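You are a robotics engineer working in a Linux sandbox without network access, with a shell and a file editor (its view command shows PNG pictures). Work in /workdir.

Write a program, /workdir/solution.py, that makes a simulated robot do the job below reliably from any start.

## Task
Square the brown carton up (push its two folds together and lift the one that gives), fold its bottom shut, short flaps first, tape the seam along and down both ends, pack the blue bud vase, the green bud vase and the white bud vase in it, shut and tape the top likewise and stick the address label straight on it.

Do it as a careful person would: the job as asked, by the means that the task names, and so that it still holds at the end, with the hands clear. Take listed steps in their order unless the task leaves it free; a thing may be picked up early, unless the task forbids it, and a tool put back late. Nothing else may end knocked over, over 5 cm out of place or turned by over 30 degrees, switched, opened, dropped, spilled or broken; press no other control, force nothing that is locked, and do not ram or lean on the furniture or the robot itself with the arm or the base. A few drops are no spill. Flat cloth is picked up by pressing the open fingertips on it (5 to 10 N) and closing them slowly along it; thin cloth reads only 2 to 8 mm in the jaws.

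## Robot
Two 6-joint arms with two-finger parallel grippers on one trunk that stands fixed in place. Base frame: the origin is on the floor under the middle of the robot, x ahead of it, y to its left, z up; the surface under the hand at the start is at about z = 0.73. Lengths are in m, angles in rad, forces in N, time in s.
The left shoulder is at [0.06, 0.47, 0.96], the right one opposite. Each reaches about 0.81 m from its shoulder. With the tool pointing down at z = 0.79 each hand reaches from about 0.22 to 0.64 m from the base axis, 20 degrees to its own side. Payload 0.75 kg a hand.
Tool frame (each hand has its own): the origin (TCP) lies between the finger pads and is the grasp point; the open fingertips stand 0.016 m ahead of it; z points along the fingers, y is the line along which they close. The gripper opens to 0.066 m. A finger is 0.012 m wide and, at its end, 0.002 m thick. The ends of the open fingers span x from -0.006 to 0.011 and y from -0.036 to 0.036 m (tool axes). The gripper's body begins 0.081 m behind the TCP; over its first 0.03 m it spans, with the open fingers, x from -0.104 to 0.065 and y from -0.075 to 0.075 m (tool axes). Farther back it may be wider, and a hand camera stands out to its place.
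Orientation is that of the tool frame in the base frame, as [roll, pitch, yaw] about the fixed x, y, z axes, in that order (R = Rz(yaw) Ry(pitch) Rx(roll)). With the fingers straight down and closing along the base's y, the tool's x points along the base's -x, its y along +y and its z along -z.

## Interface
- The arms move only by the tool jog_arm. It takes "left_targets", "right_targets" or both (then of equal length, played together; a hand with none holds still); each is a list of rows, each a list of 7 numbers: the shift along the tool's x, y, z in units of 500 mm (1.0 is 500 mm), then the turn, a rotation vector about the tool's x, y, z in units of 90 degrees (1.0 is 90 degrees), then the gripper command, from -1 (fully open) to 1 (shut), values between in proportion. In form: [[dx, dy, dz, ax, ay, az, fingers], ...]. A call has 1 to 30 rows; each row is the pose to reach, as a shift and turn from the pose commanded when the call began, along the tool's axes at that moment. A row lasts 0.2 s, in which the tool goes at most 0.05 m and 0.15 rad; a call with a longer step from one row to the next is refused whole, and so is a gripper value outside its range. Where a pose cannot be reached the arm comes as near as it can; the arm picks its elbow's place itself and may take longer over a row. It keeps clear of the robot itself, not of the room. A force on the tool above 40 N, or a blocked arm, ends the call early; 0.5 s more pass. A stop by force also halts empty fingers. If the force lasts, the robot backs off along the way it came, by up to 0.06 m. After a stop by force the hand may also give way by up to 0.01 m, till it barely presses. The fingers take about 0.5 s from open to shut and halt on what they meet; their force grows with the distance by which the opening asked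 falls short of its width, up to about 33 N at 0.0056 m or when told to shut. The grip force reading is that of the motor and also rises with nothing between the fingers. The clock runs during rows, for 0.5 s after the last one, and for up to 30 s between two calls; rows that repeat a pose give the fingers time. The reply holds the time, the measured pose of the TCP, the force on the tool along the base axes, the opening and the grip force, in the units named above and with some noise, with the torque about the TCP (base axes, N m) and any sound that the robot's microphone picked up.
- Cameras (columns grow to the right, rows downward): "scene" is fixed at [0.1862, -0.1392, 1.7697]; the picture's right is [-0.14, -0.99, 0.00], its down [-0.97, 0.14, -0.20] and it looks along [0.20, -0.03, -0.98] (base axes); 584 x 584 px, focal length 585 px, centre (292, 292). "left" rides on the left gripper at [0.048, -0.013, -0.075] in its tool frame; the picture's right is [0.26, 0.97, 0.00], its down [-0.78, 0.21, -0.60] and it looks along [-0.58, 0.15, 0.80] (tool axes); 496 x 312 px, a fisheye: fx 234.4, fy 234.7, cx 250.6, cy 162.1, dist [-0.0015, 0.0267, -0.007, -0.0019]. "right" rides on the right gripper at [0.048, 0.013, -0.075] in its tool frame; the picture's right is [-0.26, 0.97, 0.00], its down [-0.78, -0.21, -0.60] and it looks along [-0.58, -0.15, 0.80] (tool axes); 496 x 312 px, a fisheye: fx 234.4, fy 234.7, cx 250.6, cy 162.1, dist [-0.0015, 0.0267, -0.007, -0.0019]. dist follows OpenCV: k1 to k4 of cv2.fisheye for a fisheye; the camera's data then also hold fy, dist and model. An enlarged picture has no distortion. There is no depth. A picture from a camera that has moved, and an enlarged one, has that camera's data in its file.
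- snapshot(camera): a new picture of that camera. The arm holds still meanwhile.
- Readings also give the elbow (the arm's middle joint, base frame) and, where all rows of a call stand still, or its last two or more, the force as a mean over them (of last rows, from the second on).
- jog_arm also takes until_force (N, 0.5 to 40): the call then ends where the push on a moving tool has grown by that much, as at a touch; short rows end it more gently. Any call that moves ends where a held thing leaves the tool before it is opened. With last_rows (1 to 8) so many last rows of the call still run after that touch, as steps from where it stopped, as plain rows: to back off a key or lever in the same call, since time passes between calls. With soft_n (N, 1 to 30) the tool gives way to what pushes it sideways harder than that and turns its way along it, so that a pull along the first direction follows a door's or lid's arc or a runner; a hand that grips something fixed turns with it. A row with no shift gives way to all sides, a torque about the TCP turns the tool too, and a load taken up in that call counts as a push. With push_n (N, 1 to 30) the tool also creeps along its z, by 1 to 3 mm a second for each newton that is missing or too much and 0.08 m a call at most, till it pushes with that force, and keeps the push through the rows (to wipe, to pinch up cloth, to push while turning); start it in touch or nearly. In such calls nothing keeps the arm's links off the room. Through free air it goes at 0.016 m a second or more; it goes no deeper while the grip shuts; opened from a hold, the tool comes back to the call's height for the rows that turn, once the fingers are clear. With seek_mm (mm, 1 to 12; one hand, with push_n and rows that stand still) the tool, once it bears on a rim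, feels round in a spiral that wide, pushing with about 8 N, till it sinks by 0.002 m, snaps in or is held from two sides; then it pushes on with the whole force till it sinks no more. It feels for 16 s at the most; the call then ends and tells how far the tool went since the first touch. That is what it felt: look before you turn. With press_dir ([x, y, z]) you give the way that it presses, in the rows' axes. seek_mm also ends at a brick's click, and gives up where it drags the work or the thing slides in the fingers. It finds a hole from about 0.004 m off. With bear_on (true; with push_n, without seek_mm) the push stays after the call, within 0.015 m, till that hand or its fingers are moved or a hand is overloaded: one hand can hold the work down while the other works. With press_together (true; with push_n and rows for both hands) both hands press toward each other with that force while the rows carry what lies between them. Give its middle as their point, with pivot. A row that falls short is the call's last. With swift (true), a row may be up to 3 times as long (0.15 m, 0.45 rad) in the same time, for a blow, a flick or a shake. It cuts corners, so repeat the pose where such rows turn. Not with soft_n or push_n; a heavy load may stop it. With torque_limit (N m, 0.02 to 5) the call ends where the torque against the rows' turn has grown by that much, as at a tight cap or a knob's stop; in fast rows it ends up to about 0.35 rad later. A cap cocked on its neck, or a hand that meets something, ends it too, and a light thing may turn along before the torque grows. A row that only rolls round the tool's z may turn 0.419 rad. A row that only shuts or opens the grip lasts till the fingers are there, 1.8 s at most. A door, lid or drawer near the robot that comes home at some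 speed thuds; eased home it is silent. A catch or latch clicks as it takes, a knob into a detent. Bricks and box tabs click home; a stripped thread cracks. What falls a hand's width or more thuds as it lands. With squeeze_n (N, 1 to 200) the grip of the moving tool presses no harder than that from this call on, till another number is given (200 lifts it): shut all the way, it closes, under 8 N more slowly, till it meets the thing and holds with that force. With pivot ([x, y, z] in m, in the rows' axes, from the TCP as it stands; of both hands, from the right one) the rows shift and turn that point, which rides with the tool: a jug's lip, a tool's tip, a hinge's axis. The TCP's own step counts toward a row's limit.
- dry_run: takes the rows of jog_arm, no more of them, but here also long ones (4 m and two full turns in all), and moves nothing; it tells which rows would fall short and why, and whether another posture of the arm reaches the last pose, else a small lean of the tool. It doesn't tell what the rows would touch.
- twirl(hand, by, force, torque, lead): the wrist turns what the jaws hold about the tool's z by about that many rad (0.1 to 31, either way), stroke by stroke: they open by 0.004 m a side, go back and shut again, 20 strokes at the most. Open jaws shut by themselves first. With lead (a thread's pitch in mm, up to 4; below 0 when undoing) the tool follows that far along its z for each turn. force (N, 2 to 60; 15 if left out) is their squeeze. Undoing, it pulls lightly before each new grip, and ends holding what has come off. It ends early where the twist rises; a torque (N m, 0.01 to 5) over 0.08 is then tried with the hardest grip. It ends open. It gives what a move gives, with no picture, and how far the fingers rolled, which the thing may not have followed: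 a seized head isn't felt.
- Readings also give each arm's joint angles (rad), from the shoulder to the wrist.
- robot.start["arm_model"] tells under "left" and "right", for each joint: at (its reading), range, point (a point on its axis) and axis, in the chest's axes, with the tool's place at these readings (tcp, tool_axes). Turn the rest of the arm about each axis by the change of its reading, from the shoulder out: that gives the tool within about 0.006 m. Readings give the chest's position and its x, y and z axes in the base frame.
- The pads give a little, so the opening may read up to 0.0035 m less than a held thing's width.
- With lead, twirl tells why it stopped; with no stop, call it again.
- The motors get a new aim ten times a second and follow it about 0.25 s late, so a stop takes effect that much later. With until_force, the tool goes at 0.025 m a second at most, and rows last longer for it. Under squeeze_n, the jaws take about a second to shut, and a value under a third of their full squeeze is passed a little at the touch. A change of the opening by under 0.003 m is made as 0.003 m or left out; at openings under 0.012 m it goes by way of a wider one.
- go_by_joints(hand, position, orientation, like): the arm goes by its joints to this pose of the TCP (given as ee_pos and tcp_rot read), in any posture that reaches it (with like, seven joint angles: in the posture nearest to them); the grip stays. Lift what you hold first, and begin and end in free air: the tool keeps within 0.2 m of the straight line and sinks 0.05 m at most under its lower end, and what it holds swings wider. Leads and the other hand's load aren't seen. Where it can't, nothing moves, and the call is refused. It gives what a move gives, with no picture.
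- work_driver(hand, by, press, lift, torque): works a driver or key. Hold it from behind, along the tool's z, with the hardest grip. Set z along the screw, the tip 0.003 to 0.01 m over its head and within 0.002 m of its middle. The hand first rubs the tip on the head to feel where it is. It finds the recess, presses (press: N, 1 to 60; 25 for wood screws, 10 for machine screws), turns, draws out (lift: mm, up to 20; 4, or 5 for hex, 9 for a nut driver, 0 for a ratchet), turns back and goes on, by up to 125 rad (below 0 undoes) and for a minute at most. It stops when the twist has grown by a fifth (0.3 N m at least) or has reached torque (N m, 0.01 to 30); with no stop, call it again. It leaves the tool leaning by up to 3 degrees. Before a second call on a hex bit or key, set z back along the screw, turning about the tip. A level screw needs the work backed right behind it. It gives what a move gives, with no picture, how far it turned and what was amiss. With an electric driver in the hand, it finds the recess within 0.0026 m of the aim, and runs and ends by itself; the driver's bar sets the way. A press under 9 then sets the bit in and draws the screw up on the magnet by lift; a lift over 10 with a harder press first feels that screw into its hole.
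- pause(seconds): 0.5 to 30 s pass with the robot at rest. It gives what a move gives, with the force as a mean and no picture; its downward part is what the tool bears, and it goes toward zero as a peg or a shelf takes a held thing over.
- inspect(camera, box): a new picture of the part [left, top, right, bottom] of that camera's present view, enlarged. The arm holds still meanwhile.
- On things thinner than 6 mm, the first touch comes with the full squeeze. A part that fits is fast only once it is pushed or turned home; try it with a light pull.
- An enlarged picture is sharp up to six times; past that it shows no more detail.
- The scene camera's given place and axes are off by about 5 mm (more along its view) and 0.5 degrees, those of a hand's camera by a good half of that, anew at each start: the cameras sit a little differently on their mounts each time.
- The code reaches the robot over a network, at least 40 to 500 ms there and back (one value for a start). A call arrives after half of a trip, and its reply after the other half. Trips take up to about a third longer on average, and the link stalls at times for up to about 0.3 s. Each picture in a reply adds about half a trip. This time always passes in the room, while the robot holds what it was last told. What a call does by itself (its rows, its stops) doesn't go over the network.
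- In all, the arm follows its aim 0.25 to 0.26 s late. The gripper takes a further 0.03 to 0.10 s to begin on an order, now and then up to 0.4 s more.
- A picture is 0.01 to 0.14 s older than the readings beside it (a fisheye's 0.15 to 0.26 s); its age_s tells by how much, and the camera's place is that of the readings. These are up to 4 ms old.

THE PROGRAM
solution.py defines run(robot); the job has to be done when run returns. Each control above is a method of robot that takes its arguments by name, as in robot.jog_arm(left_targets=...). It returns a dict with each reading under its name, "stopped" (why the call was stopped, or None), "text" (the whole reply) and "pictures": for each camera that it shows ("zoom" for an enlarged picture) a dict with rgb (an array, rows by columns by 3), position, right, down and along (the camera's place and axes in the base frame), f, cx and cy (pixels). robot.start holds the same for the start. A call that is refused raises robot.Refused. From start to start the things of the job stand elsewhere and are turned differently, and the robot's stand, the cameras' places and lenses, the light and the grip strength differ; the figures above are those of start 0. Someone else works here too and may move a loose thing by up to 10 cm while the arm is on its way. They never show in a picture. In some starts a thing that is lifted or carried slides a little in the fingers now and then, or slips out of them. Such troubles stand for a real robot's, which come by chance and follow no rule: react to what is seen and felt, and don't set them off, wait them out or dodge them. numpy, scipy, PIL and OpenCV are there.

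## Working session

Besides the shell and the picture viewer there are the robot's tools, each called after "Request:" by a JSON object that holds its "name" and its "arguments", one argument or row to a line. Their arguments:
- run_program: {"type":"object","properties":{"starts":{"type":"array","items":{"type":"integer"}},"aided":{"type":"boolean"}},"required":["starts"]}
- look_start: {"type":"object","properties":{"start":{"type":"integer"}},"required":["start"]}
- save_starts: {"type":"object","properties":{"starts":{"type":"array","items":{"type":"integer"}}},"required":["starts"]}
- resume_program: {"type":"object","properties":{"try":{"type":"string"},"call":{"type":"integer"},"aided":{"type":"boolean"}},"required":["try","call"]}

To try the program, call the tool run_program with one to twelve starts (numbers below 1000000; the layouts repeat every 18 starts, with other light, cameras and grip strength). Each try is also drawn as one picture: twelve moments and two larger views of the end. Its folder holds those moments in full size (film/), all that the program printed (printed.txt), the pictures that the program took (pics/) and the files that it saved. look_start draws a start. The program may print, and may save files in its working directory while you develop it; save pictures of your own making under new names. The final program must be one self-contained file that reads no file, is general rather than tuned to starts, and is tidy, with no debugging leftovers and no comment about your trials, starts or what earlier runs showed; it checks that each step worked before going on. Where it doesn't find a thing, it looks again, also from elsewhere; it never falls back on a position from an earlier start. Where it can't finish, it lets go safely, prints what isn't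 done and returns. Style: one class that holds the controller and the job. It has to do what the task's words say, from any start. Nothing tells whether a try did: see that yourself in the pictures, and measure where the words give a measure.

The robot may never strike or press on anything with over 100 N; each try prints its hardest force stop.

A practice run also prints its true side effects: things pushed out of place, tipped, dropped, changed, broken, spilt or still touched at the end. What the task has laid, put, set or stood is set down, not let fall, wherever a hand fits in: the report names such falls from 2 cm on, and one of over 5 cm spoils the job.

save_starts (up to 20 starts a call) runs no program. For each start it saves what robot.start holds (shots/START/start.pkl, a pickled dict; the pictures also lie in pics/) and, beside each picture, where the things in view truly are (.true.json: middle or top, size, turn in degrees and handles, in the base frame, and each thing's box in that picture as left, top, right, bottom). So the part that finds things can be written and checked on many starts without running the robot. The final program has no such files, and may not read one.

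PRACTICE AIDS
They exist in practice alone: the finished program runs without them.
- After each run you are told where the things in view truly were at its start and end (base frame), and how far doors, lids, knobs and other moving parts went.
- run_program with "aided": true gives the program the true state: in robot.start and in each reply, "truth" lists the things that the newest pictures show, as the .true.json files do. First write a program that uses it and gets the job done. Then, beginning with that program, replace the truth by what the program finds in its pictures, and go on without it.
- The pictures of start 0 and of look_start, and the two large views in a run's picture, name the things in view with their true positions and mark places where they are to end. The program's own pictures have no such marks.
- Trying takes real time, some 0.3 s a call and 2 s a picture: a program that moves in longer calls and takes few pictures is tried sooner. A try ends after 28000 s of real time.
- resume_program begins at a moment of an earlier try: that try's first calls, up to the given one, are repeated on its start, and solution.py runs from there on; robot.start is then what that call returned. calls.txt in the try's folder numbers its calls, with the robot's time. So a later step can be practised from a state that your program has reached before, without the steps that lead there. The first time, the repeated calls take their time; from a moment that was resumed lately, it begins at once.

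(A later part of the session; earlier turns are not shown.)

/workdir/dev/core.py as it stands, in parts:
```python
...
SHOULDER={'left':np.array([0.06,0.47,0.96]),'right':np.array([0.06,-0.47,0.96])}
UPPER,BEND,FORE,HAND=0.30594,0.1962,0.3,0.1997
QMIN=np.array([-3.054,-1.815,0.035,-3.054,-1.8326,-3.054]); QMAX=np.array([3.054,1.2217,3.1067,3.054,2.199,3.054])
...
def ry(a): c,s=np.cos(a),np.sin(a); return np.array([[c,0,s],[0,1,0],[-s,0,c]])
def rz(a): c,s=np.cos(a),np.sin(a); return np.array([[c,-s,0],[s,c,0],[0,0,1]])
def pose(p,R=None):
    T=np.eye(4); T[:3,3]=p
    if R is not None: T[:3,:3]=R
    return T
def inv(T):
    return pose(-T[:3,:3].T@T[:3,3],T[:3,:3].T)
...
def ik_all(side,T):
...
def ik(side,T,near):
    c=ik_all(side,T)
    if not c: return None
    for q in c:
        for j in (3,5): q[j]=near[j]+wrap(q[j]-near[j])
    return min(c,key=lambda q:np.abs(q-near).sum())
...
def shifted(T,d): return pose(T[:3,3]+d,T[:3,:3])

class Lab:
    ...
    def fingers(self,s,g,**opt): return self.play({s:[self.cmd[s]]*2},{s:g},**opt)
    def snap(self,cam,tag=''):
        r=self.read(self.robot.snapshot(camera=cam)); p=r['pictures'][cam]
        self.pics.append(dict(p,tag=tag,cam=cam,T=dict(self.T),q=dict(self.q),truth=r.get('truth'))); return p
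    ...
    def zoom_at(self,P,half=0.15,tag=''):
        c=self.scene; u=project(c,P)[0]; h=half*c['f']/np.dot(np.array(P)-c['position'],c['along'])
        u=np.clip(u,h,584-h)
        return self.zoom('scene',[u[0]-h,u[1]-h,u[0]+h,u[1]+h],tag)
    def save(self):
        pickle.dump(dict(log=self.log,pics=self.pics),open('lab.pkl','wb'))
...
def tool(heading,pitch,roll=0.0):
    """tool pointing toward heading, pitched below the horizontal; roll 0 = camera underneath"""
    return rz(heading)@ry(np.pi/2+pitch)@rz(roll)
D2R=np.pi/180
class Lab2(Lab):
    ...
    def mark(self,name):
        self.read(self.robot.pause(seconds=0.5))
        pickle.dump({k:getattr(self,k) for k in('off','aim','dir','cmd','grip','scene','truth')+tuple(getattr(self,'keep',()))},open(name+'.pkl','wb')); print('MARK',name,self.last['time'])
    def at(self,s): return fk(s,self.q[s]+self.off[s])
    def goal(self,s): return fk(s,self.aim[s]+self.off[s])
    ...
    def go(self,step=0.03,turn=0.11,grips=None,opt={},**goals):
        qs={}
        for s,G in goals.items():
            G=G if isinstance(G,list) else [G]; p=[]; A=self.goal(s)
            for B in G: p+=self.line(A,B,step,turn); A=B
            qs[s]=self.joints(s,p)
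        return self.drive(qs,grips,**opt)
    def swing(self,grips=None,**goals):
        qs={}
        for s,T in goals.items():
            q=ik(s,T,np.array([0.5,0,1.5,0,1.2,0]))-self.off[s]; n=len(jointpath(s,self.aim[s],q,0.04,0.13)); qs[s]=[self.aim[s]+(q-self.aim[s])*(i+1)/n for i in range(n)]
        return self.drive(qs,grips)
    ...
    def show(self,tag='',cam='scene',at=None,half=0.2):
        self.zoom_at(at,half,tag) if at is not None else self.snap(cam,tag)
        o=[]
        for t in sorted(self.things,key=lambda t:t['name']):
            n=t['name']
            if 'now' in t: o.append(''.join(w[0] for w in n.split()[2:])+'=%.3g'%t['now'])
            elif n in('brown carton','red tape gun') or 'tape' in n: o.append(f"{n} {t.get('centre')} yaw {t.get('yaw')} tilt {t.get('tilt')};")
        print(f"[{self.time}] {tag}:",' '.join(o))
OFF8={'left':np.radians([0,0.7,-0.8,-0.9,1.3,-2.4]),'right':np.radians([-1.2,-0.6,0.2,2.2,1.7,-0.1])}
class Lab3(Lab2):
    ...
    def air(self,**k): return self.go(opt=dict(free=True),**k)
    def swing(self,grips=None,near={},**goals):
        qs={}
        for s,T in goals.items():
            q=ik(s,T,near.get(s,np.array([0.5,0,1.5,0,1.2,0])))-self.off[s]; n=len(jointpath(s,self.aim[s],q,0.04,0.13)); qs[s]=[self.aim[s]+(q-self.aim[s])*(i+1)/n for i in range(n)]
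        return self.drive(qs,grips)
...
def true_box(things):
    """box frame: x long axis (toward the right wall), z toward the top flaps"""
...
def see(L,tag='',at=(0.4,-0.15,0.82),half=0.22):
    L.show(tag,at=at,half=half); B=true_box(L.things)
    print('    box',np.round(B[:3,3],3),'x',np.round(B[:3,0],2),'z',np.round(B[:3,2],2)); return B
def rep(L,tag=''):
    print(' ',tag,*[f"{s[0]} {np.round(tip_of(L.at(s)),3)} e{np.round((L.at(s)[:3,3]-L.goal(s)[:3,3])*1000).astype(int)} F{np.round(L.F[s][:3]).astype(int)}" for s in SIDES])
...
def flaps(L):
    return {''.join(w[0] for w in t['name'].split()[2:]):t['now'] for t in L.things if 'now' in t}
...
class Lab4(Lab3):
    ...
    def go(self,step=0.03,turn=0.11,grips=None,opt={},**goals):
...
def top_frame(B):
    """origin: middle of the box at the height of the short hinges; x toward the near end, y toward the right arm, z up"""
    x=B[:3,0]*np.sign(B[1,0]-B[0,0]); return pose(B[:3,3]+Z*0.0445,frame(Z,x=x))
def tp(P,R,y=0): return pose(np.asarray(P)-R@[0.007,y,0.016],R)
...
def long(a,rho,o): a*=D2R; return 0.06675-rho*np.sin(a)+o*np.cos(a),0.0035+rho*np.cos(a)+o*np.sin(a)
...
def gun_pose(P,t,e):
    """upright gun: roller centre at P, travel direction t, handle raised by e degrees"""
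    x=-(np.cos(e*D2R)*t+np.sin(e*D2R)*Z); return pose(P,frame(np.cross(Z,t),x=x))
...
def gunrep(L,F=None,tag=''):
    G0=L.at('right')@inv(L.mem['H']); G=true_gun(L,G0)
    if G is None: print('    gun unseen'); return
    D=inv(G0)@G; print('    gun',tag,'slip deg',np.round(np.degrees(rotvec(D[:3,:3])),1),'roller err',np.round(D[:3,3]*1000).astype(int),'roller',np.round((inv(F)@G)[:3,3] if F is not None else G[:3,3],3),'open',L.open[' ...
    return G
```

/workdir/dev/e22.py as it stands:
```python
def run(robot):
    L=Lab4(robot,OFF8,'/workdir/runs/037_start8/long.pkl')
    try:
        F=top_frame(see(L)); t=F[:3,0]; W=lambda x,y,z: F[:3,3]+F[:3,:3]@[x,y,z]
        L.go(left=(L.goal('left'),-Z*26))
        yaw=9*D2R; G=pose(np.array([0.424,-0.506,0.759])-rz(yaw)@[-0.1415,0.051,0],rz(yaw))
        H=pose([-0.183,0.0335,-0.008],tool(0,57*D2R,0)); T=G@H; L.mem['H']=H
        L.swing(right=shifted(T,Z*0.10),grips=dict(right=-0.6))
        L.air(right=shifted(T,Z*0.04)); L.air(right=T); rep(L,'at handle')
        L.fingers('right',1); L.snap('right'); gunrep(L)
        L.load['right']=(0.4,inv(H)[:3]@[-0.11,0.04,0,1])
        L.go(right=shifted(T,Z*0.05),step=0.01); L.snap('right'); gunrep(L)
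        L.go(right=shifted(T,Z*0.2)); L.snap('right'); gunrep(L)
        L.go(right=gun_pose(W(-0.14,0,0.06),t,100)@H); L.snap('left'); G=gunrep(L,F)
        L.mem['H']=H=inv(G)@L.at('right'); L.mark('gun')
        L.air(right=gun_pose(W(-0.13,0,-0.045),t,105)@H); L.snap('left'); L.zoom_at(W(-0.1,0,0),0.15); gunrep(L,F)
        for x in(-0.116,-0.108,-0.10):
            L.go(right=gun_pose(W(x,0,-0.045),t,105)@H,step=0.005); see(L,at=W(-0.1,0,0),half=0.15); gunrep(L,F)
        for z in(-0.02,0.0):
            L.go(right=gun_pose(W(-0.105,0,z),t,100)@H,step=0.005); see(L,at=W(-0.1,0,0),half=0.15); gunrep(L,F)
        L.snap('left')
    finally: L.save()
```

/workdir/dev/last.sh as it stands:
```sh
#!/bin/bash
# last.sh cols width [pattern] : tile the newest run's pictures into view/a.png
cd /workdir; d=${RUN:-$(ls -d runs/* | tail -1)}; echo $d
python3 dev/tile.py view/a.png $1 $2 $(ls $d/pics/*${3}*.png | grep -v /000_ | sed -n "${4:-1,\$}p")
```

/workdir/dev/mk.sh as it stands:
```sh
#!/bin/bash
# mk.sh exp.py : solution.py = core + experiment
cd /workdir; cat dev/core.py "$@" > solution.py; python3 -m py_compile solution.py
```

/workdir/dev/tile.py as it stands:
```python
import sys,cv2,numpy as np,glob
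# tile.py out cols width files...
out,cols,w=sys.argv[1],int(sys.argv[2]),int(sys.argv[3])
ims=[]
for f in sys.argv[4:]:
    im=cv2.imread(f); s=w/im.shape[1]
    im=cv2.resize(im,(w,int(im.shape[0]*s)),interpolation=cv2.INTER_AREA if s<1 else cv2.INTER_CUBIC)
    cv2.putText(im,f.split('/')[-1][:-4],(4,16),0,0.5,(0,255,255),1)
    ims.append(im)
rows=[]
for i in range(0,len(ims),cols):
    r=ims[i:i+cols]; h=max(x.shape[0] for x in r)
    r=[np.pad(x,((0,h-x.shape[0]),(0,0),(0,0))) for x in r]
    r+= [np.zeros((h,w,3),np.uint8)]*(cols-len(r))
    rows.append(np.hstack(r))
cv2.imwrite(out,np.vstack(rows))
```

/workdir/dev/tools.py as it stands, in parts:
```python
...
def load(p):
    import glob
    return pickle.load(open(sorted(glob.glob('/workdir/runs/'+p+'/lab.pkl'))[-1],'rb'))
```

View /workdir/view/a.png

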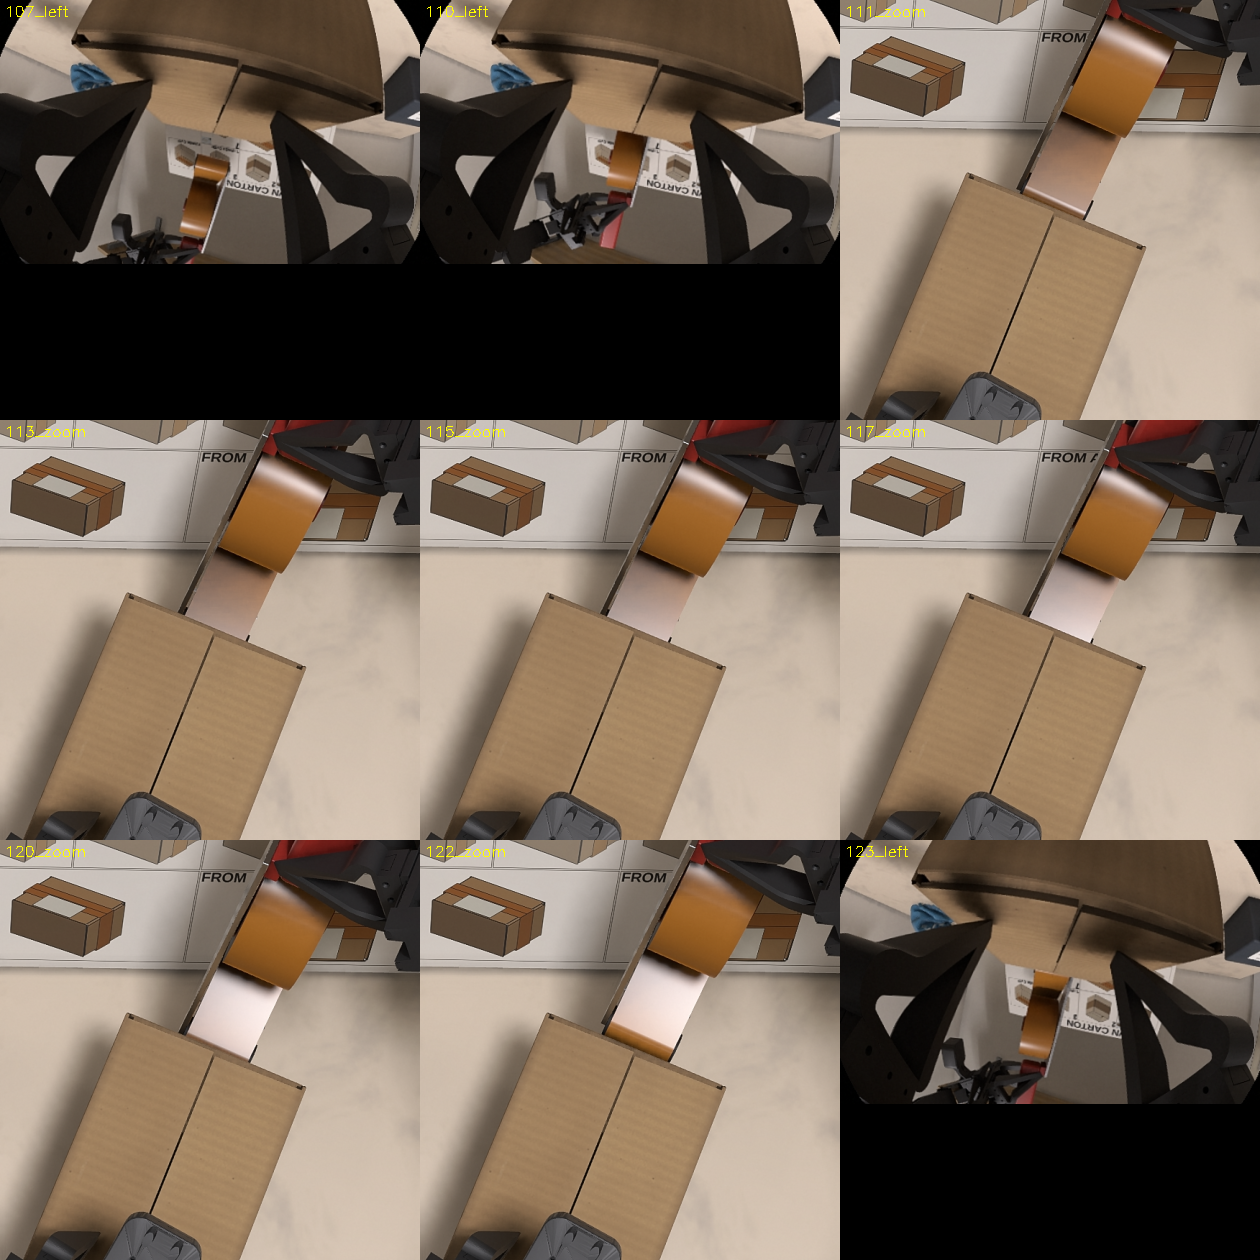

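```bash
cd /workdir; grep -n "146\.[0-9]" runs/039_start8/calls.txt; cat > dev/e23.py <<'E'
def run(robot):
    L=Lab4(robot,OFF8,'/workdir/runs/039_start8/gun.pkl')
    try:
        F=top_frame(see(L)); t=F[:3,0]; W=lambda x,y,z: F[:3,3]+F[:3,:3]@[x,y,z]; V=lambda x,y,z: F[:3,:3]@[x,y,z]; H=L.mem['H']
        def g(x,z,e,fx=0,fz=0): return gun_pose(W(x,0.003,z),t,e)@H,V(fx,0,fz)
        def look(x,half=0.15): L.zoom_at(W(x,0,0),half); B=true_box(L.things); print('   box',np.round((inv(F)@B)[:3,3],3),{k:v for k,v in flaps(L).items() if k in('bbf','fbf')}); gunrep(L,F); [print(o) for o in L.things if 'tape' in o['name'] and 'gun' not in o['name']]
        L.air(right=g(-0.13,-0.045,110))
        L.go(right=[g(-0.115,-0.045,110),g(-0.108,-0.045,110,4),g(-0.108,0.002,110,4),g(-0.107,0.012,105,3,-4),g(-0.095,0.016,100,0,-8),g(-0.06,0.016,90,0,-8)],step=0.006); look(-0.1)
        L.go(right=[g(0.0,0.016,95,0,-8)],step=0.008); look(-0.03); L.snap('left')
        L.mark('half')
        RL=tool(-72*D2R,38*D2R,0); P=W(-0.01,-0.052,0.005)
        L.go(left=[shifted(L.goal('left'),Z*0.02+V(0.01,0,0)),shifted(L.goal('left'),Z*0.03+V(0.03,-0.09,0))]); look(0)
        L.go(left=tp(P+Z*0.03,RL),grips=dict(left=0.2)); L.go(left=[tp(P,RL),(tp(P,RL),-Z*18)],step=0.01); rep(L); look(0)
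        L.go(right=[g(0.095,0.016,55,0,-8),g(0.107,0.012,42,-2,-5),g(0.112,0.002,35,-4)],step=0.008); look(0.08); L.snap('left')
        L.go(right=[g(0.112,-0.055,30,-4)],step=0.008); look(0.08); L.snap('left'); L.mark('down')
        for e in(45,60,75):
            L.go(right=[g(0.114,-0.055,e,-4)],turn=0.05); look(0.08); L.snap('left')
        L.go(right=[g(0.16,-0.05,60)],step=0.01); look(0.08); L.snap('left')
    finally: L.save()
E
dev/mk.sh dev/e23.py
```

```text
83:83 146.3 s pause
```

Request:
{"name": "resume_program", "arguments": {
  "try": "039_start8",
  "call": 83,
  "aided": true
}}

```text
start 8: the program crashed; ended at 166 s after 14 calls; force stops 0; side effects: parcel back bottom is still touched; parcel gun is still touched; parcel front bottom is still touched; picture: runs/040_start8/film.png
truly, at the start (base frame, m): brown carton middle [0.401, -0.127, 0.732], turned -82.0 degrees; bud vase middle [0.348, 0.215, 0.777], turned 75.0 degrees; brown carton inside top [0.359, -0.133, 0.798], turned -82.0 degrees; bud vase middle [0.331, 0.12, 0.777], turned 75.0 degrees; bud vase middle [0.42, 0.15, 0.777], turned 75.0 degrees; address label middle [0.538, 0.106, 0.805], turned -89.0 degrees; brown carton left wall middle [0.396, -0.092, 0.738], turned to 2.0 degrees (shut 90.0, open 0.0); brown carton front bottom flap middle [0.321, -0.138, 0.732], turned to 0.0 degrees (shut 90.0, open 0.0); brown carton left bottom flap middle [0.319, -0.103, 0.738], turned to 0.0 degrees (shut 90.0, open 0.0); brown carton back wall middle [0.42, -0.255, 0.74], turned to 178.0 degrees (shut 90.0, open 0.0); brown carton back bottom flap middle [0.339, -0.267, 0.74], turned to 0.0 degrees (shut 90.0, open 0.0); brown carton left top flap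 middle [0.473, -0.081, 0.738], turned to 0.0 degrees (shut 90.0, open 0.0); brown carton front top flap middle [0.482, -0.115, 0.732], turned to 0.0 degrees (shut 90.0, open 0.0); vase board middle [0.377, 0.157, 0.736], turned -105.0 degrees; brown carton back top flap middle [0.5, -0.244, 0.74], turned to 0.0 degrees (shut 90.0, open 0.0); label feeder middle [0.57, 0.106, 0.767], turned -89.0 degrees
truly, at the end (base frame, m): brown carton middle [0.322, -0.118, 0.844], turned -31.0 degrees; brown carton inside top [0.356, -0.061, 0.885], turned -31.0 degrees; bud vase middle [0.331, 0.12, 0.777], turned 75.0 degrees; bud vase middle [0.42, 0.15, 0.777], turned 75.0 degrees; address label middle [0.538, 0.106, 0.805], turned -89.0 degrees; brown carton right bottom flap middle [0.416, -0.096, 0.887], turned to 90.1 degrees (shut 90.0, open 0.0); brown carton right wall middle [0.444, -0.114, 0.843], turned to 89.3 degrees (shut 90.0, open 0.0); red tape gun middle [0.472, -0.23, 1.029], turned 134.0 degrees; brown carton front bottom flap middle [0.339, -0.09, 0.891], turned to 90.4 degrees (shut 90.0, open 0.0); brown carton back bottom flap middle [0.376, -0.031, 0.903], turned to 69.0 degrees (shut 90.0, open 0.0); brown carton back wall middle [0.392, -0.005, 0.843], turned to 90.7 degrees (shut 90.0, open 0.0); brown carton left bottom flap middle [0.298, -0.026, 0.887], turned to 90.0 degrees (shut 90.0, open 0.0); brown carton front top flap middle [0.321, -0.12, 0.763], turned to -1.1 degrees (shut 90.0, open 0.0); brown carton left wall middle [0.27, -0.009, 0.843], turned to 89.3 degrees (shut 90.0, open 0.0); brown carton left top flap middle [0.269, -0.01, 0.766], turned to -0.0 degrees (shut 90.0, open 0.0); label feeder middle [0.57, 0.106, 0.767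], turned -89.0 degrees
truly, parts that move: brown carton left wall turns from 90 (shut) to 0 (open) degrees: 2 at the start, 2 to 89.3 on the way, 89.3 at the end; brown carton front bottom flap turns from 90 (shut) to 0 (open) degrees: 0 at the start, 0 to 90.4 on the way, 90.4 at the end; brown carton left bottom flap turns from 90 (shut) to 0 (open) degrees: 0 at the start, 0 to 90 on the way, 90 at the end; brown carton back wall turns from 90 (shut) to 0 (open) degrees: 178 at the start, 90.7 to 178 on the way, 90.7 at the end; brown carton back bottom flap turns from 90 (shut) to 0 (open) degrees: 0 at the start, 0 to 90.4 on the way, 69 at the end; brown carton left top flap turns from 90 (shut) to 0 (open) degrees: 0 at the start, 0 to 0 on the way, -0 at the end; brown carton front top flap turns from 90 (shut) to 0 (open) degrees: 0 at the start, -1.1 to 4.8 on the way, -1.1 at the end; brown carton back top flap turns from 90 (shut) to 0 (open) degrees: 0 at the start, 0 to 0 on the way, 0 at the end
[146.3] : brown carton [0.388, -0.252, 0.844] yaw -24.0 tilt 90; bbf=90.4 bw=91.3 fbf=90.4 ftf=1.2 lbf=90 ltf=-0 lw=88.7 rbf=90 rw=88.7 red tape gun [0.621, -0.28, 1.069] yaw 149.0 tilt 91;
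    box [ 0.417 -0.191  0.844] x [ 0.91 -0.42 -0.  ] z [-0.   -0.01 -1.  ]
   box [ 0.004 -0.    -0.041] {'fbf': 90.4, 'bbf': 90.4}
    gun  slip deg [-1.7 -2.1  9.6] roller err [ 3 29 10] roller [-0.109  0.025  0.003] open 0.0239 Fr [23.  1. -0.] e [  8. -10. -11.]
   box [ 0.009  0.007 -0.038] {'fbf': 90.4, 'bbf': 90.4}
    gun  slip deg [-9.2 -6.6 16.4] roller err [ 0 56 27] roller [-0.102  0.047  0.008] open 0.0274 Fr [28. -3.  1.] e [ 15. -20.  -7.]
MARK half 159.1
   box [ 0.11  -0.071 -0.044] {'bbf': 53.0, 'fbf': 52.9}
    gun  slip deg [-1.9  1.1  3.6] roller err [ 6 11  4] roller [-0.012  0.013  0.001] open 0.0221 Fr [13.  5. -1.] e [ 1. -4. -8.]
   >> ['heard: snap']
   l [ 0.448 -0.143  0.887] e[ 0  7 -9] F[ 17 -22  22] r [ 0.462 -0.203  1.072] e[ 0 -4 -8] F[ 8  3 -3]
   box [ 0.109 -0.092 -0.045] {'fbf': 90.4, 'bbf': 69.0}
    gun  slip deg [-1.8  1.2  3.7] roller err [ 6 11  3] roller [-0.011  0.014  0.001] open 0.0221 Fr [ 8.  3. -3.] e [ 0. -4. -8.]
Traceback (most recent call last):
  File "solution.py", line 402, in run
    L.go(right=[g(0.095,0.016,55,0,-8),g(0.107,0.012,42,-2,-5),g(0.112,0.002,35,-4)],step=0.008); look(0.08); L.snap('left')
    ~~~~^^^^^^^^^^^^^^^^^^^^^^^^^^^^^^^^^^^^^^^^^^^^^^^^^^^^^^^^^^^^^^^^^^^^^^^^^^^^^^^^^^^^^^^^
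  File "solution.py", line 308, in go
    qs[s]=self.joints(s,p); Fs[s]=f
          ~~~~~~~~~~~^^^^^
  File "solution.py", line 181, in joints
    if n is None or (n-self.off[s]<QMIN).any() or (n-self.off[s]>QMAX).any(): raise RuntimeError(f'{s} cannot reach {T[:3,3]} {n}')
                                                                              ^^^^^^^^^^^^^^^^^^^^^^^^^^^^^^^^^^^^^^^^^^^^^^^^^^^^^
RuntimeError: right cannot reach [ 0.3161 -0.1474  1.0781] [ 0.9572 -0.3469  2.1821 -0.3837  0.3213  3.0833]
```

```bash
cd /workdir; cut -c1-200 runs/040_start8/printed.txt | head -14; dev/last.sh 4 380 '' '1,$'
```

```text
[146.3] : brown carton [0.388, -0.252, 0.844] yaw -24.0 tilt 90; bbf=90.4 bw=91.3 fbf=90.4 ftf=1.2 lbf=90 ltf=-0 lw=88.7 rbf=90 rw=88.7 red tape gun [0.621, -0.28, 1.069] yaw 149.0 tilt 91;
    box [ 0.417 -0.191  0.844] x [ 0.91 -0.42 -0.  ] z [-0.   -0.01 -1.  ]
   box [ 0.004 -0.    -0.041] {'fbf': 90.4, 'bbf': 90.4}
    gun  slip deg [-1.7 -2.1  9.6] roller err [ 3 29 10] roller [-0.109  0.025  0.003] open 0.0239 Fr [23.  1. -0.] e [  8. -10. -11.]
   box [ 0.009  0.007 -0.038] {'fbf': 90.4, 'bbf': 90.4}
    gun  slip deg [-9.2 -6.6 16.4] roller err [ 0 56 27] roller [-0.102  0.047  0.008] open 0.0274 Fr [28. -3.  1.] e [ 15. -20.  -7.]
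MARK half 159.1
   box [ 0.11  -0.071 -0.044] {'bbf': 53.0, 'fbf': 52.9}
    gun  slip deg [-1.9  1.1  3.6] roller err [ 6 11  4] roller [-0.012  0.013  0.001] open 0.0221 Fr [13.  5. -1.] e [ 1. -4. -8.]
   >> ['heard: snap']
   l [ 0.448 -0.143  0.887] e[ 0  7 -9] F[ 17 -22  22] r [ 0.462 -0.203  1.072] e[ 0 -4 -8] F[ 8  3 -3]
   box [ 0.109 -0.092 -0.045] {'fbf': 90.4, 'bbf': 69.0}
    gun  slip deg [-1.8  1.2  3.7] roller err [ 6 11  3] roller [-0.011  0.014  0.001] open 0.0221 Fr [ 8.  3. -3.] e [ 0. -4. -8.]
Traceback (most recent call last):
runs/040_start8
```

View /workdir/view/a.png

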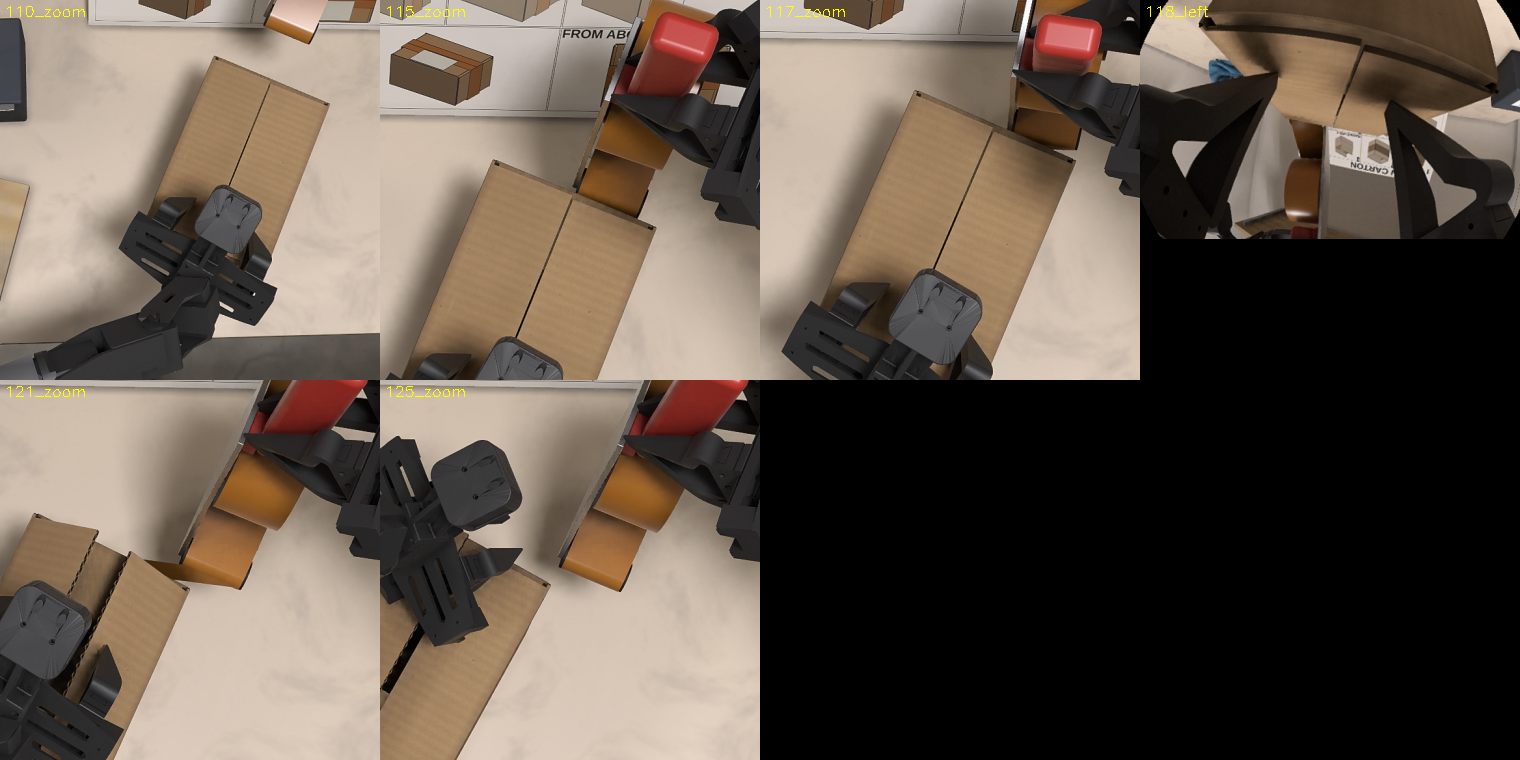

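```bash
cd /workdir
cat > dev/an10.py <<'E'
import sys; sys.path.insert(0,'/workdir/dev')
from core import *
H=pose([-0.183,0.0335,-0.008],tool(0,57*D2R,0))
def path(cx,cy,psi,top=0.8885,show=False,eend=30):
    F=pose([cx,cy,top],rz(psi*D2R)); t=F[:3,0]; W=lambda x,y,z:F[:3]@[x,y,z,1]
    K=np.array([(-0.116,-0.045,110),(-0.116,0.02,100),(-0.09,0.016,90),(0,0.016,80),(0.1,0.016,55),(0.116,0,eend+5),(0.116,-0.055,eend),(0.116,-0.055,70)])
    res=[]
    for b in (0,1):
        q=None; Q=[]
        for u in np.linspace(0,len(K)-1,57):
            x,z,e=[np.interp(u,range(len(K)),K[:,j]) for j in range(3)]
            T=gun_pose(W(x,0,z),t,e)@H
            if q is None:
                c=ik_all('right',T)
                if not c: return None
                q=c[b]
            q=ik('right',T,q)
            if q is None: return None
            Q.append(q); w=T[:3,3]-HAND*T[:3,2]
            if show and abs(u-round(u))<1e-6: print(b,K[int(round(u))],np.round(q,2),np.round(w,2))
        Q=np.array(Q); res.append((min((Q-QMIN).min(),(QMAX-Q).min()),np.abs(Q[:,4]).min()))
    return res
if __name__=='__main__':
    path(0.417,-0.192,156,show=True)
    for psi in(145,155,165,175):
        for cy in(-0.15,-0.2,-0.25):
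            print(psi,cy,[np.round(path(cx,cy,psi),2).ravel().tolist() for cx in(0.36,0.40,0.44)])
E
python3 dev/an10.py
```

```text
0 [ -0.116  -0.045 110.   ] [0.06 0.63 1.14 1.07 1.24 1.93] [ 0.58 -0.44  1.11]
0 [ -0.116   0.02  100.   ] [0.11 0.42 1.21 0.98 1.19 1.95] [ 0.53 -0.42  1.19]
0 [-0.09   0.016 90.   ] [0.2  0.2  1.53 0.98 0.97 1.79] [ 0.46 -0.39  1.2 ]
0 [ 0.     0.016 80.   ] [ 0.47 -0.14  1.94  0.9   0.62  1.8 ] [ 0.34 -0.33  1.2 ]
0 [ 0.1    0.016 55.   ] [ 1.26 -0.33  2.24 -1.21  0.45  3.84] [ 0.13 -0.24  1.16]
0 [ 0.116  0.    35.   ] [ 1.63 -0.1   2.32 -1.67  0.9   4.26] [ 0.05 -0.2   1.08]
0 [ 0.116 -0.055 30.   ] [ 1.68  0.13  2.37 -1.84  1.04  4.53] [ 0.03 -0.19  1.01]
0 [ 0.116 -0.055 70.   ] [ 1.03 -0.26  2.34 -1.23  0.09  4.01] [ 0.18 -0.26  1.12]
1 [ -0.116  -0.045 110.   ] [ 0.06  0.63  1.14 -2.07 -1.24 -1.21] [ 0.58 -0.44  1.11]
1 [ -0.116   0.02  100.   ] [ 0.11  0.42  1.21 -2.16 -1.19 -1.19] [ 0.53 -0.42  1.19]
1 [-0.09   0.016 90.   ] [ 0.2   0.2   1.53 -2.17 -0.97 -1.35] [ 0.46 -0.39  1.2 ]
1 [ 0.     0.016 80.   ] [ 0.47 -0.14  1.94 -2.24 -0.62 -1.34] [ 0.34 -0.33  1.2 ]
1 [ 0.1    0.016 55.   ] [ 1.26 -0.33  2.24 -4.35 -0.45  0.7 ] [ 0.13 -0.24  1.16]
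1 [ 0.116  0.    35.   ] [ 1.63 -0.1   2.32 -4.81 -0.9   1.11] [ 0.05 -0.2   1.08]
1 [ 0.116 -0.055 30.   ] [ 1.68  0.13  2.37 -4.98 -1.04  1.38] [ 0.03 -0.19  1.01]
1 [ 0.116 -0.055 70.   ] [ 1.03 -0.26  2.34 -4.37 -0.09  0.87] [ 0.18 -0.26  1.12]
145 -0.15 [[-1.35, 0.34, -1.61, 0.34], [-1.32, 0.32, -1.68, 0.32], [-1.3, 0.31, -1.76, 0.31]]
145 -0.2 [[-1.39, 0.34, -1.62, 0.34], [-1.38, 0.31, -1.71, 0.31], [-1.37, 0.28, -1.81, 0.28]]
145 -0.25 [[-1.42, 0.36, -1.62, 0.36], [-1.42, 0.32, -1.73, 0.32], [-1.44, 0.19, -1.85, 0.19]]
155 -0.15 [[-1.38, 0.3, -1.74, 0.3], [-1.39, 0.23, -1.84, 0.23], [-1.42, 0.12, -1.95, 0.12]]
155 -0.2 [[-1.43, 0.3, -1.74, 0.3], [-1.46, 0.16, -1.86, 0.16], [-1.49, 0.04, -1.99, 0.04]]
155 -0.25 [[-1.49, 0.24, -1.71, 0.24], [-1.52, 0.08, -1.86, 0.08], [-1.67, 0.05, -2.13, 0.05]]
165 -0.15 [[-1.48, 0.11, -1.9, 0.11], [-2.0, 0.04, -2.42, 0.04], [-1.8, 0.03, -2.35, 0.03]]
165 -0.2 [[-1.52, 0.07, -1.86, 0.07], [-1.57, 0.01, -2.05, 0.01], [-4.44, 0.07, -5.0, 0.07]]
165 -0.25 [[-1.55, 0.13, -1.79, 0.13], [-1.58, 0.04, -2.14, 0.04], [-4.4, 0.1, -5.05, 0.1]]Traceback (most recent call last):
  File "/workdir/dev/an10.py", line 27, in <module>
    print(psi,cy,[np.round(path(cx,cy,psi),2).ravel().tolist() for cx in(0.36,0.40,0.44)])
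                  ~~~~~~~~^^^^^^^^^^^^^^^^^^^
    return _wrapfunc(a, 'round', decimals=decimals, out=out)
    return _wrapit(obj, method, *args, **kwds)
    result = getattr(arr, method)(*args, **kwds)
TypeError: unsupported operand type(s) for *: 'NoneType' and 'float'
```

```bash
cd /workdir; cat > dev/an10.py <<'E'
import sys; sys.path.insert(0,'/workdir/dev')
from core import *
H=pose([-0.183,0.0335,-0.008],tool(0,42*D2R,np.pi))
def path(cx,cy,psi,top=0.8885,show=False,eend=30):
    F=pose([cx,cy,top],rz(psi*D2R)); t=F[:3,0]; W=lambda x,y,z:F[:3]@[x,y,z,1]
    K=np.array([(-0.116,-0.045,100),(-0.116,0.02,95),(-0.09,0.016,85),(0,0.016,80),(0.1,0.016,60),(0.116,0,eend+10),(0.116,-0.055,eend),(0.116,-0.055,70)])
    q=np.array([0,0,1,0,1,0.]); Q=[]; D=[]
    for u in np.linspace(0,len(K)-1,57):
        x,z,e=[np.interp(u,range(len(K)),K[:,j]) for j in range(3)]
        T=gun_pose(W(x,0,z),t,e)@H
        q=ik('right',T,q)
        if q is None: return [-1,-1,-1,-1]
        Q.append(q); w=T[:3,3]-HAND*T[:3,2]; D.append(np.linalg.norm(w-SHOULDER['right']))
        if show and abs(u-round(u))<1e-6: print(K[int(round(u))],np.round(q,2),np.round(w,2))
    Q=np.array(Q); return min((Q-QMIN).min(),(QMAX-Q).min()),np.abs(Q[:,4]).min(),min(D),max(D)
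path(0.417,-0.192,156,show=True)
for top in(0.8885,0.7795+0.0445):
  for psi in(125,140,155):
    for cy in(-0.17,-0.25):
        print(psi,cy,[np.round(path(cx,cy,psi,top),2).ravel().tolist() for cx in(0.36,0.42)])
yaw=9*D2R; G=pose(np.array([0.424,-0.506,0.759])-rz(yaw)@[-0.1415,0.051,0],rz(yaw))
for p in(90,75,60,45): print(p,np.round(ik_all('right',G@pose([-0.183,0.0335,-0.008],tool(0,p*D2R,np.pi))),2))
E
python3 dev/an10.py; cat dev/lay.py | head -30
```

```text
[ -0.116  -0.045 100.   ] [ 0.16  0.52  1.13  0.73  1.25 -1.08] [ 0.55 -0.39  1.16]
[-0.116  0.02  95.   ] [ 0.19  0.43  1.05  0.65  1.31 -0.99] [ 0.53 -0.38  1.24]
[-0.09   0.016 85.   ] [ 0.31  0.18  1.42  0.56  1.03 -1.04] [ 0.45 -0.35  1.24]
[ 0.     0.016 80.   ] [ 0.55 -0.09  1.75  0.39  0.81 -0.84] [ 0.34 -0.3   1.24]
[ 0.1    0.016 60.   ] [ 1.24 -0.26  2.02 -0.7   0.73  0.26] [ 0.15 -0.21  1.21]
[ 0.116  0.    40.   ] [ 1.61 -0.07  2.11 -1.25  1.02  0.79] [ 0.05 -0.17  1.13]
[ 0.116 -0.055 30.   ] [ 1.72  0.19  2.18 -1.46  1.14  1.1 ] [ 0.01 -0.15  1.03]
[ 0.116 -0.055 70.   ] [ 1.1  -0.21  2.16 -0.5   0.47  0.17] [ 0.19 -0.23  1.16]
125 -0.17 [[0.4, 0.7, 0.38, 0.55], [0.4, 0.75, 0.43, 0.55]]
125 -0.25 [[0.66, 0.75, 0.37, 0.47], [0.67, 0.73, 0.39, 0.47]]
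140 -0.17 [[0.69, 0.73, 0.39, 0.46], [0.7, 0.72, 0.41, 0.51]]
140 -0.25 [[0.81, 0.73, 0.33, 0.45], [0.91, 0.63, 0.34, 0.5]]
155 -0.17 [[0.9, 0.61, 0.34, 0.51], [0.68, 0.5, 0.35, 0.55]]
155 -0.25 [[0.72, 0.58, 0.28, 0.49], [0.72, 0.45, 0.28, 0.54]]
125 -0.17 [[0.3, 0.52, 0.35, 0.54], [0.3, 0.54, 0.4, 0.55]]
125 -0.25 [[0.54, 0.52, 0.33, 0.47], [0.54, 0.51, 0.36, 0.47]]
140 -0.17 [[0.56, 0.51, 0.36, 0.46], [0.57, 0.52, 0.38, 0.47]]
140 -0.25 [[0.74, 0.51, 0.29, 0.41], [0.75, 0.48, 0.31, 0.47]]
155 -0.17 [[0.77, 0.45, 0.31, 0.47], [0.64, 0.32, 0.32, 0.53]]
155 -0.25 [[0.58, 0.39, 0.24, 0.46], [0.62, 0.22, 0.25, 0.51]]
90 [[-0.18  0.43  2.18  0.    0.54  2.8 ]
 [-0.18  0.43  2.18 -3.14 -0.54 -0.34]]
75 [[-0.24  0.37  2.36  0.54  0.2   2.22]
 [-0.24  0.37  2.36 -2.6  -0.2  -0.92]]
60 [[-0.32  0.39  2.52  2.35  0.33  0.34]
 [-0.32  0.39  2.52 -0.79 -0.33 -2.8 ]]
45 [[-0.41  0.51  2.61  2.56  0.77  0.01]
 [-0.41  0.51  2.61 -0.58 -0.77 -3.13]]
import json,glob,sys,numpy as np,cv2
sys.path.insert(0,'/workdir/dev')
from core import *
def things(s):
    out={}; vs=[]
    for f in glob.glob(f'/workdir/shots/{s}/pics/*.true.json'):
        for t in json.load(open(f))['things']:
            if t['name']=='bud vase':
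                if not any(np.allclose(t['centre'],v['centre'],atol=0.003) for v in vs): vs.append(t)
            else: out[t['name']]=t
    out['vases']=vs
    if 'brown carton' not in out:
        w=out['brown carton left wall']; ax=np.array(w['axis']); yaw=np.degrees(np.arctan2(ax[0],-ax[1])); 
        b=out['brown carton back wall']; d=np.array(b['pivot'])-w['pivot']; yaw=np.degrees(np.arctan2(d[1],d[0]))
        out['brown carton']=dict(centre=list(np.round(np.array(b['pivot'])-rz(np.radians(yaw))@[0.2294,0,0],3)),yaw=round(yaw))
    return out
if __name__=='__main__':
    ims=[]
    for s in range(18):
        T=things(s); S=300
        im=np.full((190,345,3),255,np.uint8)
        px=lambda p:(int((0.4-p[1])*S),int((0.8-p[0])*S))
        def rect(c,yaw,x0,x1,y0,y1,col):
            R=rz(np.radians(yaw))[:2,:2]
            cv2.polylines(im,[np.array([px(np.array(c[:2])+R@p) for p in([x0,y0],[x1,y0],[x1,y1],[x0,y1])])],True,col,1,cv2.LINE_AA)
        for r in(0.6,0.73): cv2.circle(im,px((0.06,0.47)),int(r*S),(255,180,180),1,cv2.LINE_AA)
        cv2.circle(im,px((0.06,-0.47)),int(0.6*S),(180,180,255),1,cv2.LINE_AA)
        c=T['brown carton']; rect(c['centre'],c['yaw'],-0.1,0.23,-0.113,0.113,(0,90,160)); rect(c['centre'],c['yaw'],-0.1,0.1,-0.048,0.048,(0,90,160))
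        for n in('vase board','label feeder','red tape gun'):
            if n in T: t=T[n]; rect(t['centre'],t['yaw'],-t['size'][0]/2,t['size'][0]/2,-t['size'][1]/2,t['size'][1]/2,(0,0,0))
```

```bash
cd /workdir
cat > dev/e24.py <<'E'
def run(robot):
    L=Lab4(robot,OFF8,'/workdir/runs/037_start8/long.pkl')
    try:
        F=top_frame(see(L)); t=F[:3,0]; W=lambda x,y,z: F[:3,3]+F[:3,:3]@[x,y,z]; psi=np.arctan2(t[1],t[0])
        L.go(left=(L.goal('left'),-Z*26))
        yaw=9*D2R; G=pose(np.array([0.424,-0.506,0.759])-rz(yaw)@[-0.1415,0.051,0],rz(yaw))
        H=pose([-0.187,0.0335,-0.007],tool(0,90*D2R,np.pi)); T=G@H; L.mem['H']=H
        L.swing(right=shifted(T,Z*0.12),grips=dict(right=-0.6),near=dict(right=np.array([0,0,2,0,0.6,2.8])))
        L.air(right=shifted(T,Z*0.04)); L.snap('right'); L.air(right=T); rep(L,'at handle')
        L.fingers('right',1); L.snap('right'); gunrep(L)
        def hang(tag):
            L.snap('right'); g=[o for o in L.things if o['name']=='red tape gun']
            if not g: L.show(at=L.at('right')[:3,3],half=0.25)
            G=gunrep(L,tag=tag); D=inv(G)@L.at('right'); print('      TCP in gun',np.round(D[:3,3],4),'tilt',np.degrees(np.arcsin(D[0,2]))); return D
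        L.load['right']=(0.45,np.array([0.05,0,0.05]))
        piv=G[:3]@[0,0.0335,-0.029,1]
        def arc(a,p=90): return pose(piv+rz(yaw)@ry(a*D2R)@rz(-yaw)@(T[:3,3]-piv),tool(yaw,p*D2R,np.pi))
        for a in(15,30,45,55):
            L.go(right=[arc(a-7),arc(a)],step=0.012); L.mem['H']=hang(str(a))
        L.go(right=shifted(arc(55),Z*0.08)); L.mem['H']=hang('up')
        L.go(right=shifted(arc(55,65),Z*0.08)); L.mem['H']=hang('tilted')
        L.go(right=shifted(arc(55,90),Z*0.12)); L.mem['H']=H=hang('back')
        L.mark('hang')
    finally: L.save()
E
dev/mk.sh dev/e24.py
```

```text
(no output)
```

Request:
{"name": "resume_program", "arguments": {
  "try": "037_start8",
  "call": 69,
  "aided": true
}}

```text
start 8: the program ran to its end; ended at 154 s after 24 calls; force stops 0; side effects: parcel back bottom is still touched; parcel front bottom is still touched; parcel gun is still touched; picture: runs/041_start8/film.png
truly, at the start (base frame, m): brown carton middle [0.401, -0.127, 0.732], turned -82.0 degrees; bud vase middle [0.348, 0.215, 0.777], turned 75.0 degrees; brown carton inside top [0.359, -0.133, 0.798], turned -82.0 degrees; bud vase middle [0.331, 0.12, 0.777], turned 75.0 degrees; bud vase middle [0.42, 0.15, 0.777], turned 75.0 degrees; address label middle [0.538, 0.106, 0.805], turned -89.0 degrees; brown carton left wall middle [0.396, -0.092, 0.738], turned to 2.0 degrees (shut 90.0, open 0.0); brown carton front bottom flap middle [0.321, -0.138, 0.732], turned to 0.0 degrees (shut 90.0, open 0.0); brown carton left bottom flap middle [0.319, -0.103, 0.738], turned to 0.0 degrees (shut 90.0, open 0.0); brown carton back wall middle [0.42, -0.255, 0.74], turned to 178.0 degrees (shut 90.0, open 0.0); brown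 carton back bottom flap middle [0.339, -0.267, 0.74], turned to 0.0 degrees (shut 90.0, open 0.0); brown carton left top flap middle [0.473, -0.081, 0.738], turned to 0.0 degrees (shut 90.0, open 0.0); brown carton front top flap middle [0.482, -0.115, 0.732], turned to 0.0 degrees (shut 90.0, open 0.0); vase board middle [0.377, 0.157, 0.736], turned -105.0 degrees; brown carton back top flap middle [0.5, -0.244, 0.74], turned to 0.0 degrees (shut 90.0, open 0.0); label feeder middle [0.57, 0.106, 0.767], turned -89.0 degrees
truly, at the end (base frame, m): brown carton middle [0.388, -0.252, 0.844], turned -24.0 degrees; bud vase middle [0.348, 0.215, 0.777], turned 75.0 degrees; brown carton inside top [0.416, -0.191, 0.886], turned -24.0 degrees; bud vase middle [0.331, 0.12, 0.777], turned 75.0 degrees; bud vase middle [0.42, 0.15, 0.777], turned 75.0 degrees; address label middle [0.538, 0.106, 0.805], turned -89.0 degrees; brown carton left bottom flap middle [0.355, -0.163, 0.888], turned to 90.0 degrees (shut 90.0, open 0.0); brown carton left wall middle [0.325, -0.149, 0.844], turned to 88.7 degrees (shut 90.0, open 0.0); red tape gun middle [0.53, -0.492, 1.003], turned 9.0 degrees; brown carton front bottom flap middle [0.402, -0.221, 0.892], turned to 90.4 degrees (shut 90.0, open 0.0); brown carton back bottom flap middle [0.433, -0.161, 0.891], turned to 90.4 degrees (shut 90.0, open 0.0); brown carton back wall middle [0.446, -0.131, 0.843], turned to 91.3 degrees (shut 90.0, open 0.0); brown carton right bottom flap middle [0.48, -0.219, 0.888], turned to 90.0 degrees (shut 90.0, open 0.0); brown carton left top flap middle [0.325, -0.149, 0.766], turned to -0.0 degrees (shut 90.0, open 0.0); brown carton front top flap middle [0.389, -0.251, 0.763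], turned to 1.2 degrees (shut 90.0, open 0.0); brown carton right wall middle [0.51, -0.233, 0.844], turned to 88.7 degrees (shut 90.0, open 0.0)
truly, parts that move: brown carton left wall turns from 90 (shut) to 0 (open) degrees: 2 at the start, 2 to 88.7 on the way, 88.7 at the end; brown carton front bottom flap turns from 90 (shut) to 0 (open) degrees: 0 at the start, 0 to 90.4 on the way, 90.4 at the end; brown carton left bottom flap turns from 90 (shut) to 0 (open) degrees: 0 at the start, 0 to 90 on the way, 90 at the end; brown carton back wall turns from 90 (shut) to 0 (open) degrees: 178 at the start, 91.3 to 178 on the way, 91.3 at the end; brown carton back bottom flap turns from 90 (shut) to 0 (open) degrees: 0 at the start, 0 to 90.4 on the way, 90.4 at the end; brown carton left top flap turns from 90 (shut) to 0 (open) degrees: 0 at the start, 0 to 0 on the way, -0 at the end; brown carton front top flap turns from 90 (shut) to 0 (open) degrees: 0 at the start, 0 to 1.4 on the way, 1.2 at the end; brown carton back top flap turns from 90 (shut) to 0 (open) degrees: 0 at the start, 0 to 0 on the way, 0 at the end
[129.1] : brown carton [0.388, -0.252, 0.844] yaw -24.0 tilt 90; bbf=84 bw=91.3 fbf=79.3 ftf=1.4 lbf=89.1 ltf=-0 lw=88.7 rbf=89.3 rw=88.7 red tape gun [0.424, -0.506, 0.759] yaw 9.0 tilt 0;
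    box [ 0.417 -0.192  0.844] x [ 0.91 -0.42 -0.  ] z [-0. -0. -1.]
  at handle l [ 0.357 -0.17   0.894] e[-1 11 -3] F[ 2 -9 19] r [ 0.384 -0.532  0.737] e[-1 -2  1] F[ 3 -1 11]
    gun  slip deg [0.5 0.4 0.3] roller err [ 2  2 -2] roller [ 0.574 -0.534  0.759] open 0.0219 Fr [ 1. -1. 11.] e [ 1. -1.  1.]
    gun 15 slip deg [-7.4 -1.8  0.1] roller err [ 4  1 11] roller [ 0.588 -0.532  0.818] open 0.0219 Fr [ -2.  -0. -14.] e [ 1. -2. -1.]
      TCP in gun [-0.1918  0.0341 -0.0078] tilt -1.8226303248644928
    gun 30 slip deg [-8.4 -2.2 -0.2] roller err [ 3  1 14] roller [ 0.613 -0.526  0.873] open 0.0219 Fr [ -0.  -1. -15.] e [-0. -2. -1.]
      TCP in gun [-0.1953  0.0351 -0.0086] tilt -4.055690495472953
    gun 45 slip deg [-2.1 -0.2  0.6] roller err [0 2 2] roller [ 0.647 -0.518  0.909] open 0.0219 Fr [-15.   0.  -4.] e [-0. -2. -1.]
      TCP in gun [-0.1954  0.0356 -0.0085] tilt -4.058970212404381
    gun 55 slip deg [-0.1 -0.3 -0.6] roller err [ 0 -2  1] roller [ 0.674 -0.516  0.929] open 0.0219 Fr [-16.   1.  -5.] e [ 0. -3. -1.]
      TCP in gun [-0.1958  0.0349 -0.0085] tilt -4.588675184627545
    gun up slip deg [-1.2 -0.2  0.3] roller err [1 0 1] roller [ 0.676 -0.514  1.011] open 0.0219 Fr [  0.   0. -14.] e [ 1. -1. -1.]
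      TCP in gun [-0.1965  0.0359 -0.0085] tilt -4.688974080169542
    gun tilted slip deg [19.8 24.3  3. ] roller err [-19  28 -92] roller [ 0.678 -0.517  1.004] open 0.0219 Fr [16. -2. -3.] e [ 5. -1.  4.]
      TCP in gun [-0.1937  0.0321 -0.0045] tilt 19.70236963153027
    gun back slip deg [ 0.3  1.6 -0.2] roller err [ 2 -1  0] roller [ 0.667 -0.524  0.953] open 0.0219 Fr [-16.   1. -10.] e [ 0. -3. -2.]
      TCP in gun [-0.1958  0.0325 -0.0104] tilt 21.269662286277594
MARK hang 153.9
```

```bash
cd /workdir; dev/last.sh 3 496 'right' '1,$'
```

```text
runs/041_start8
```

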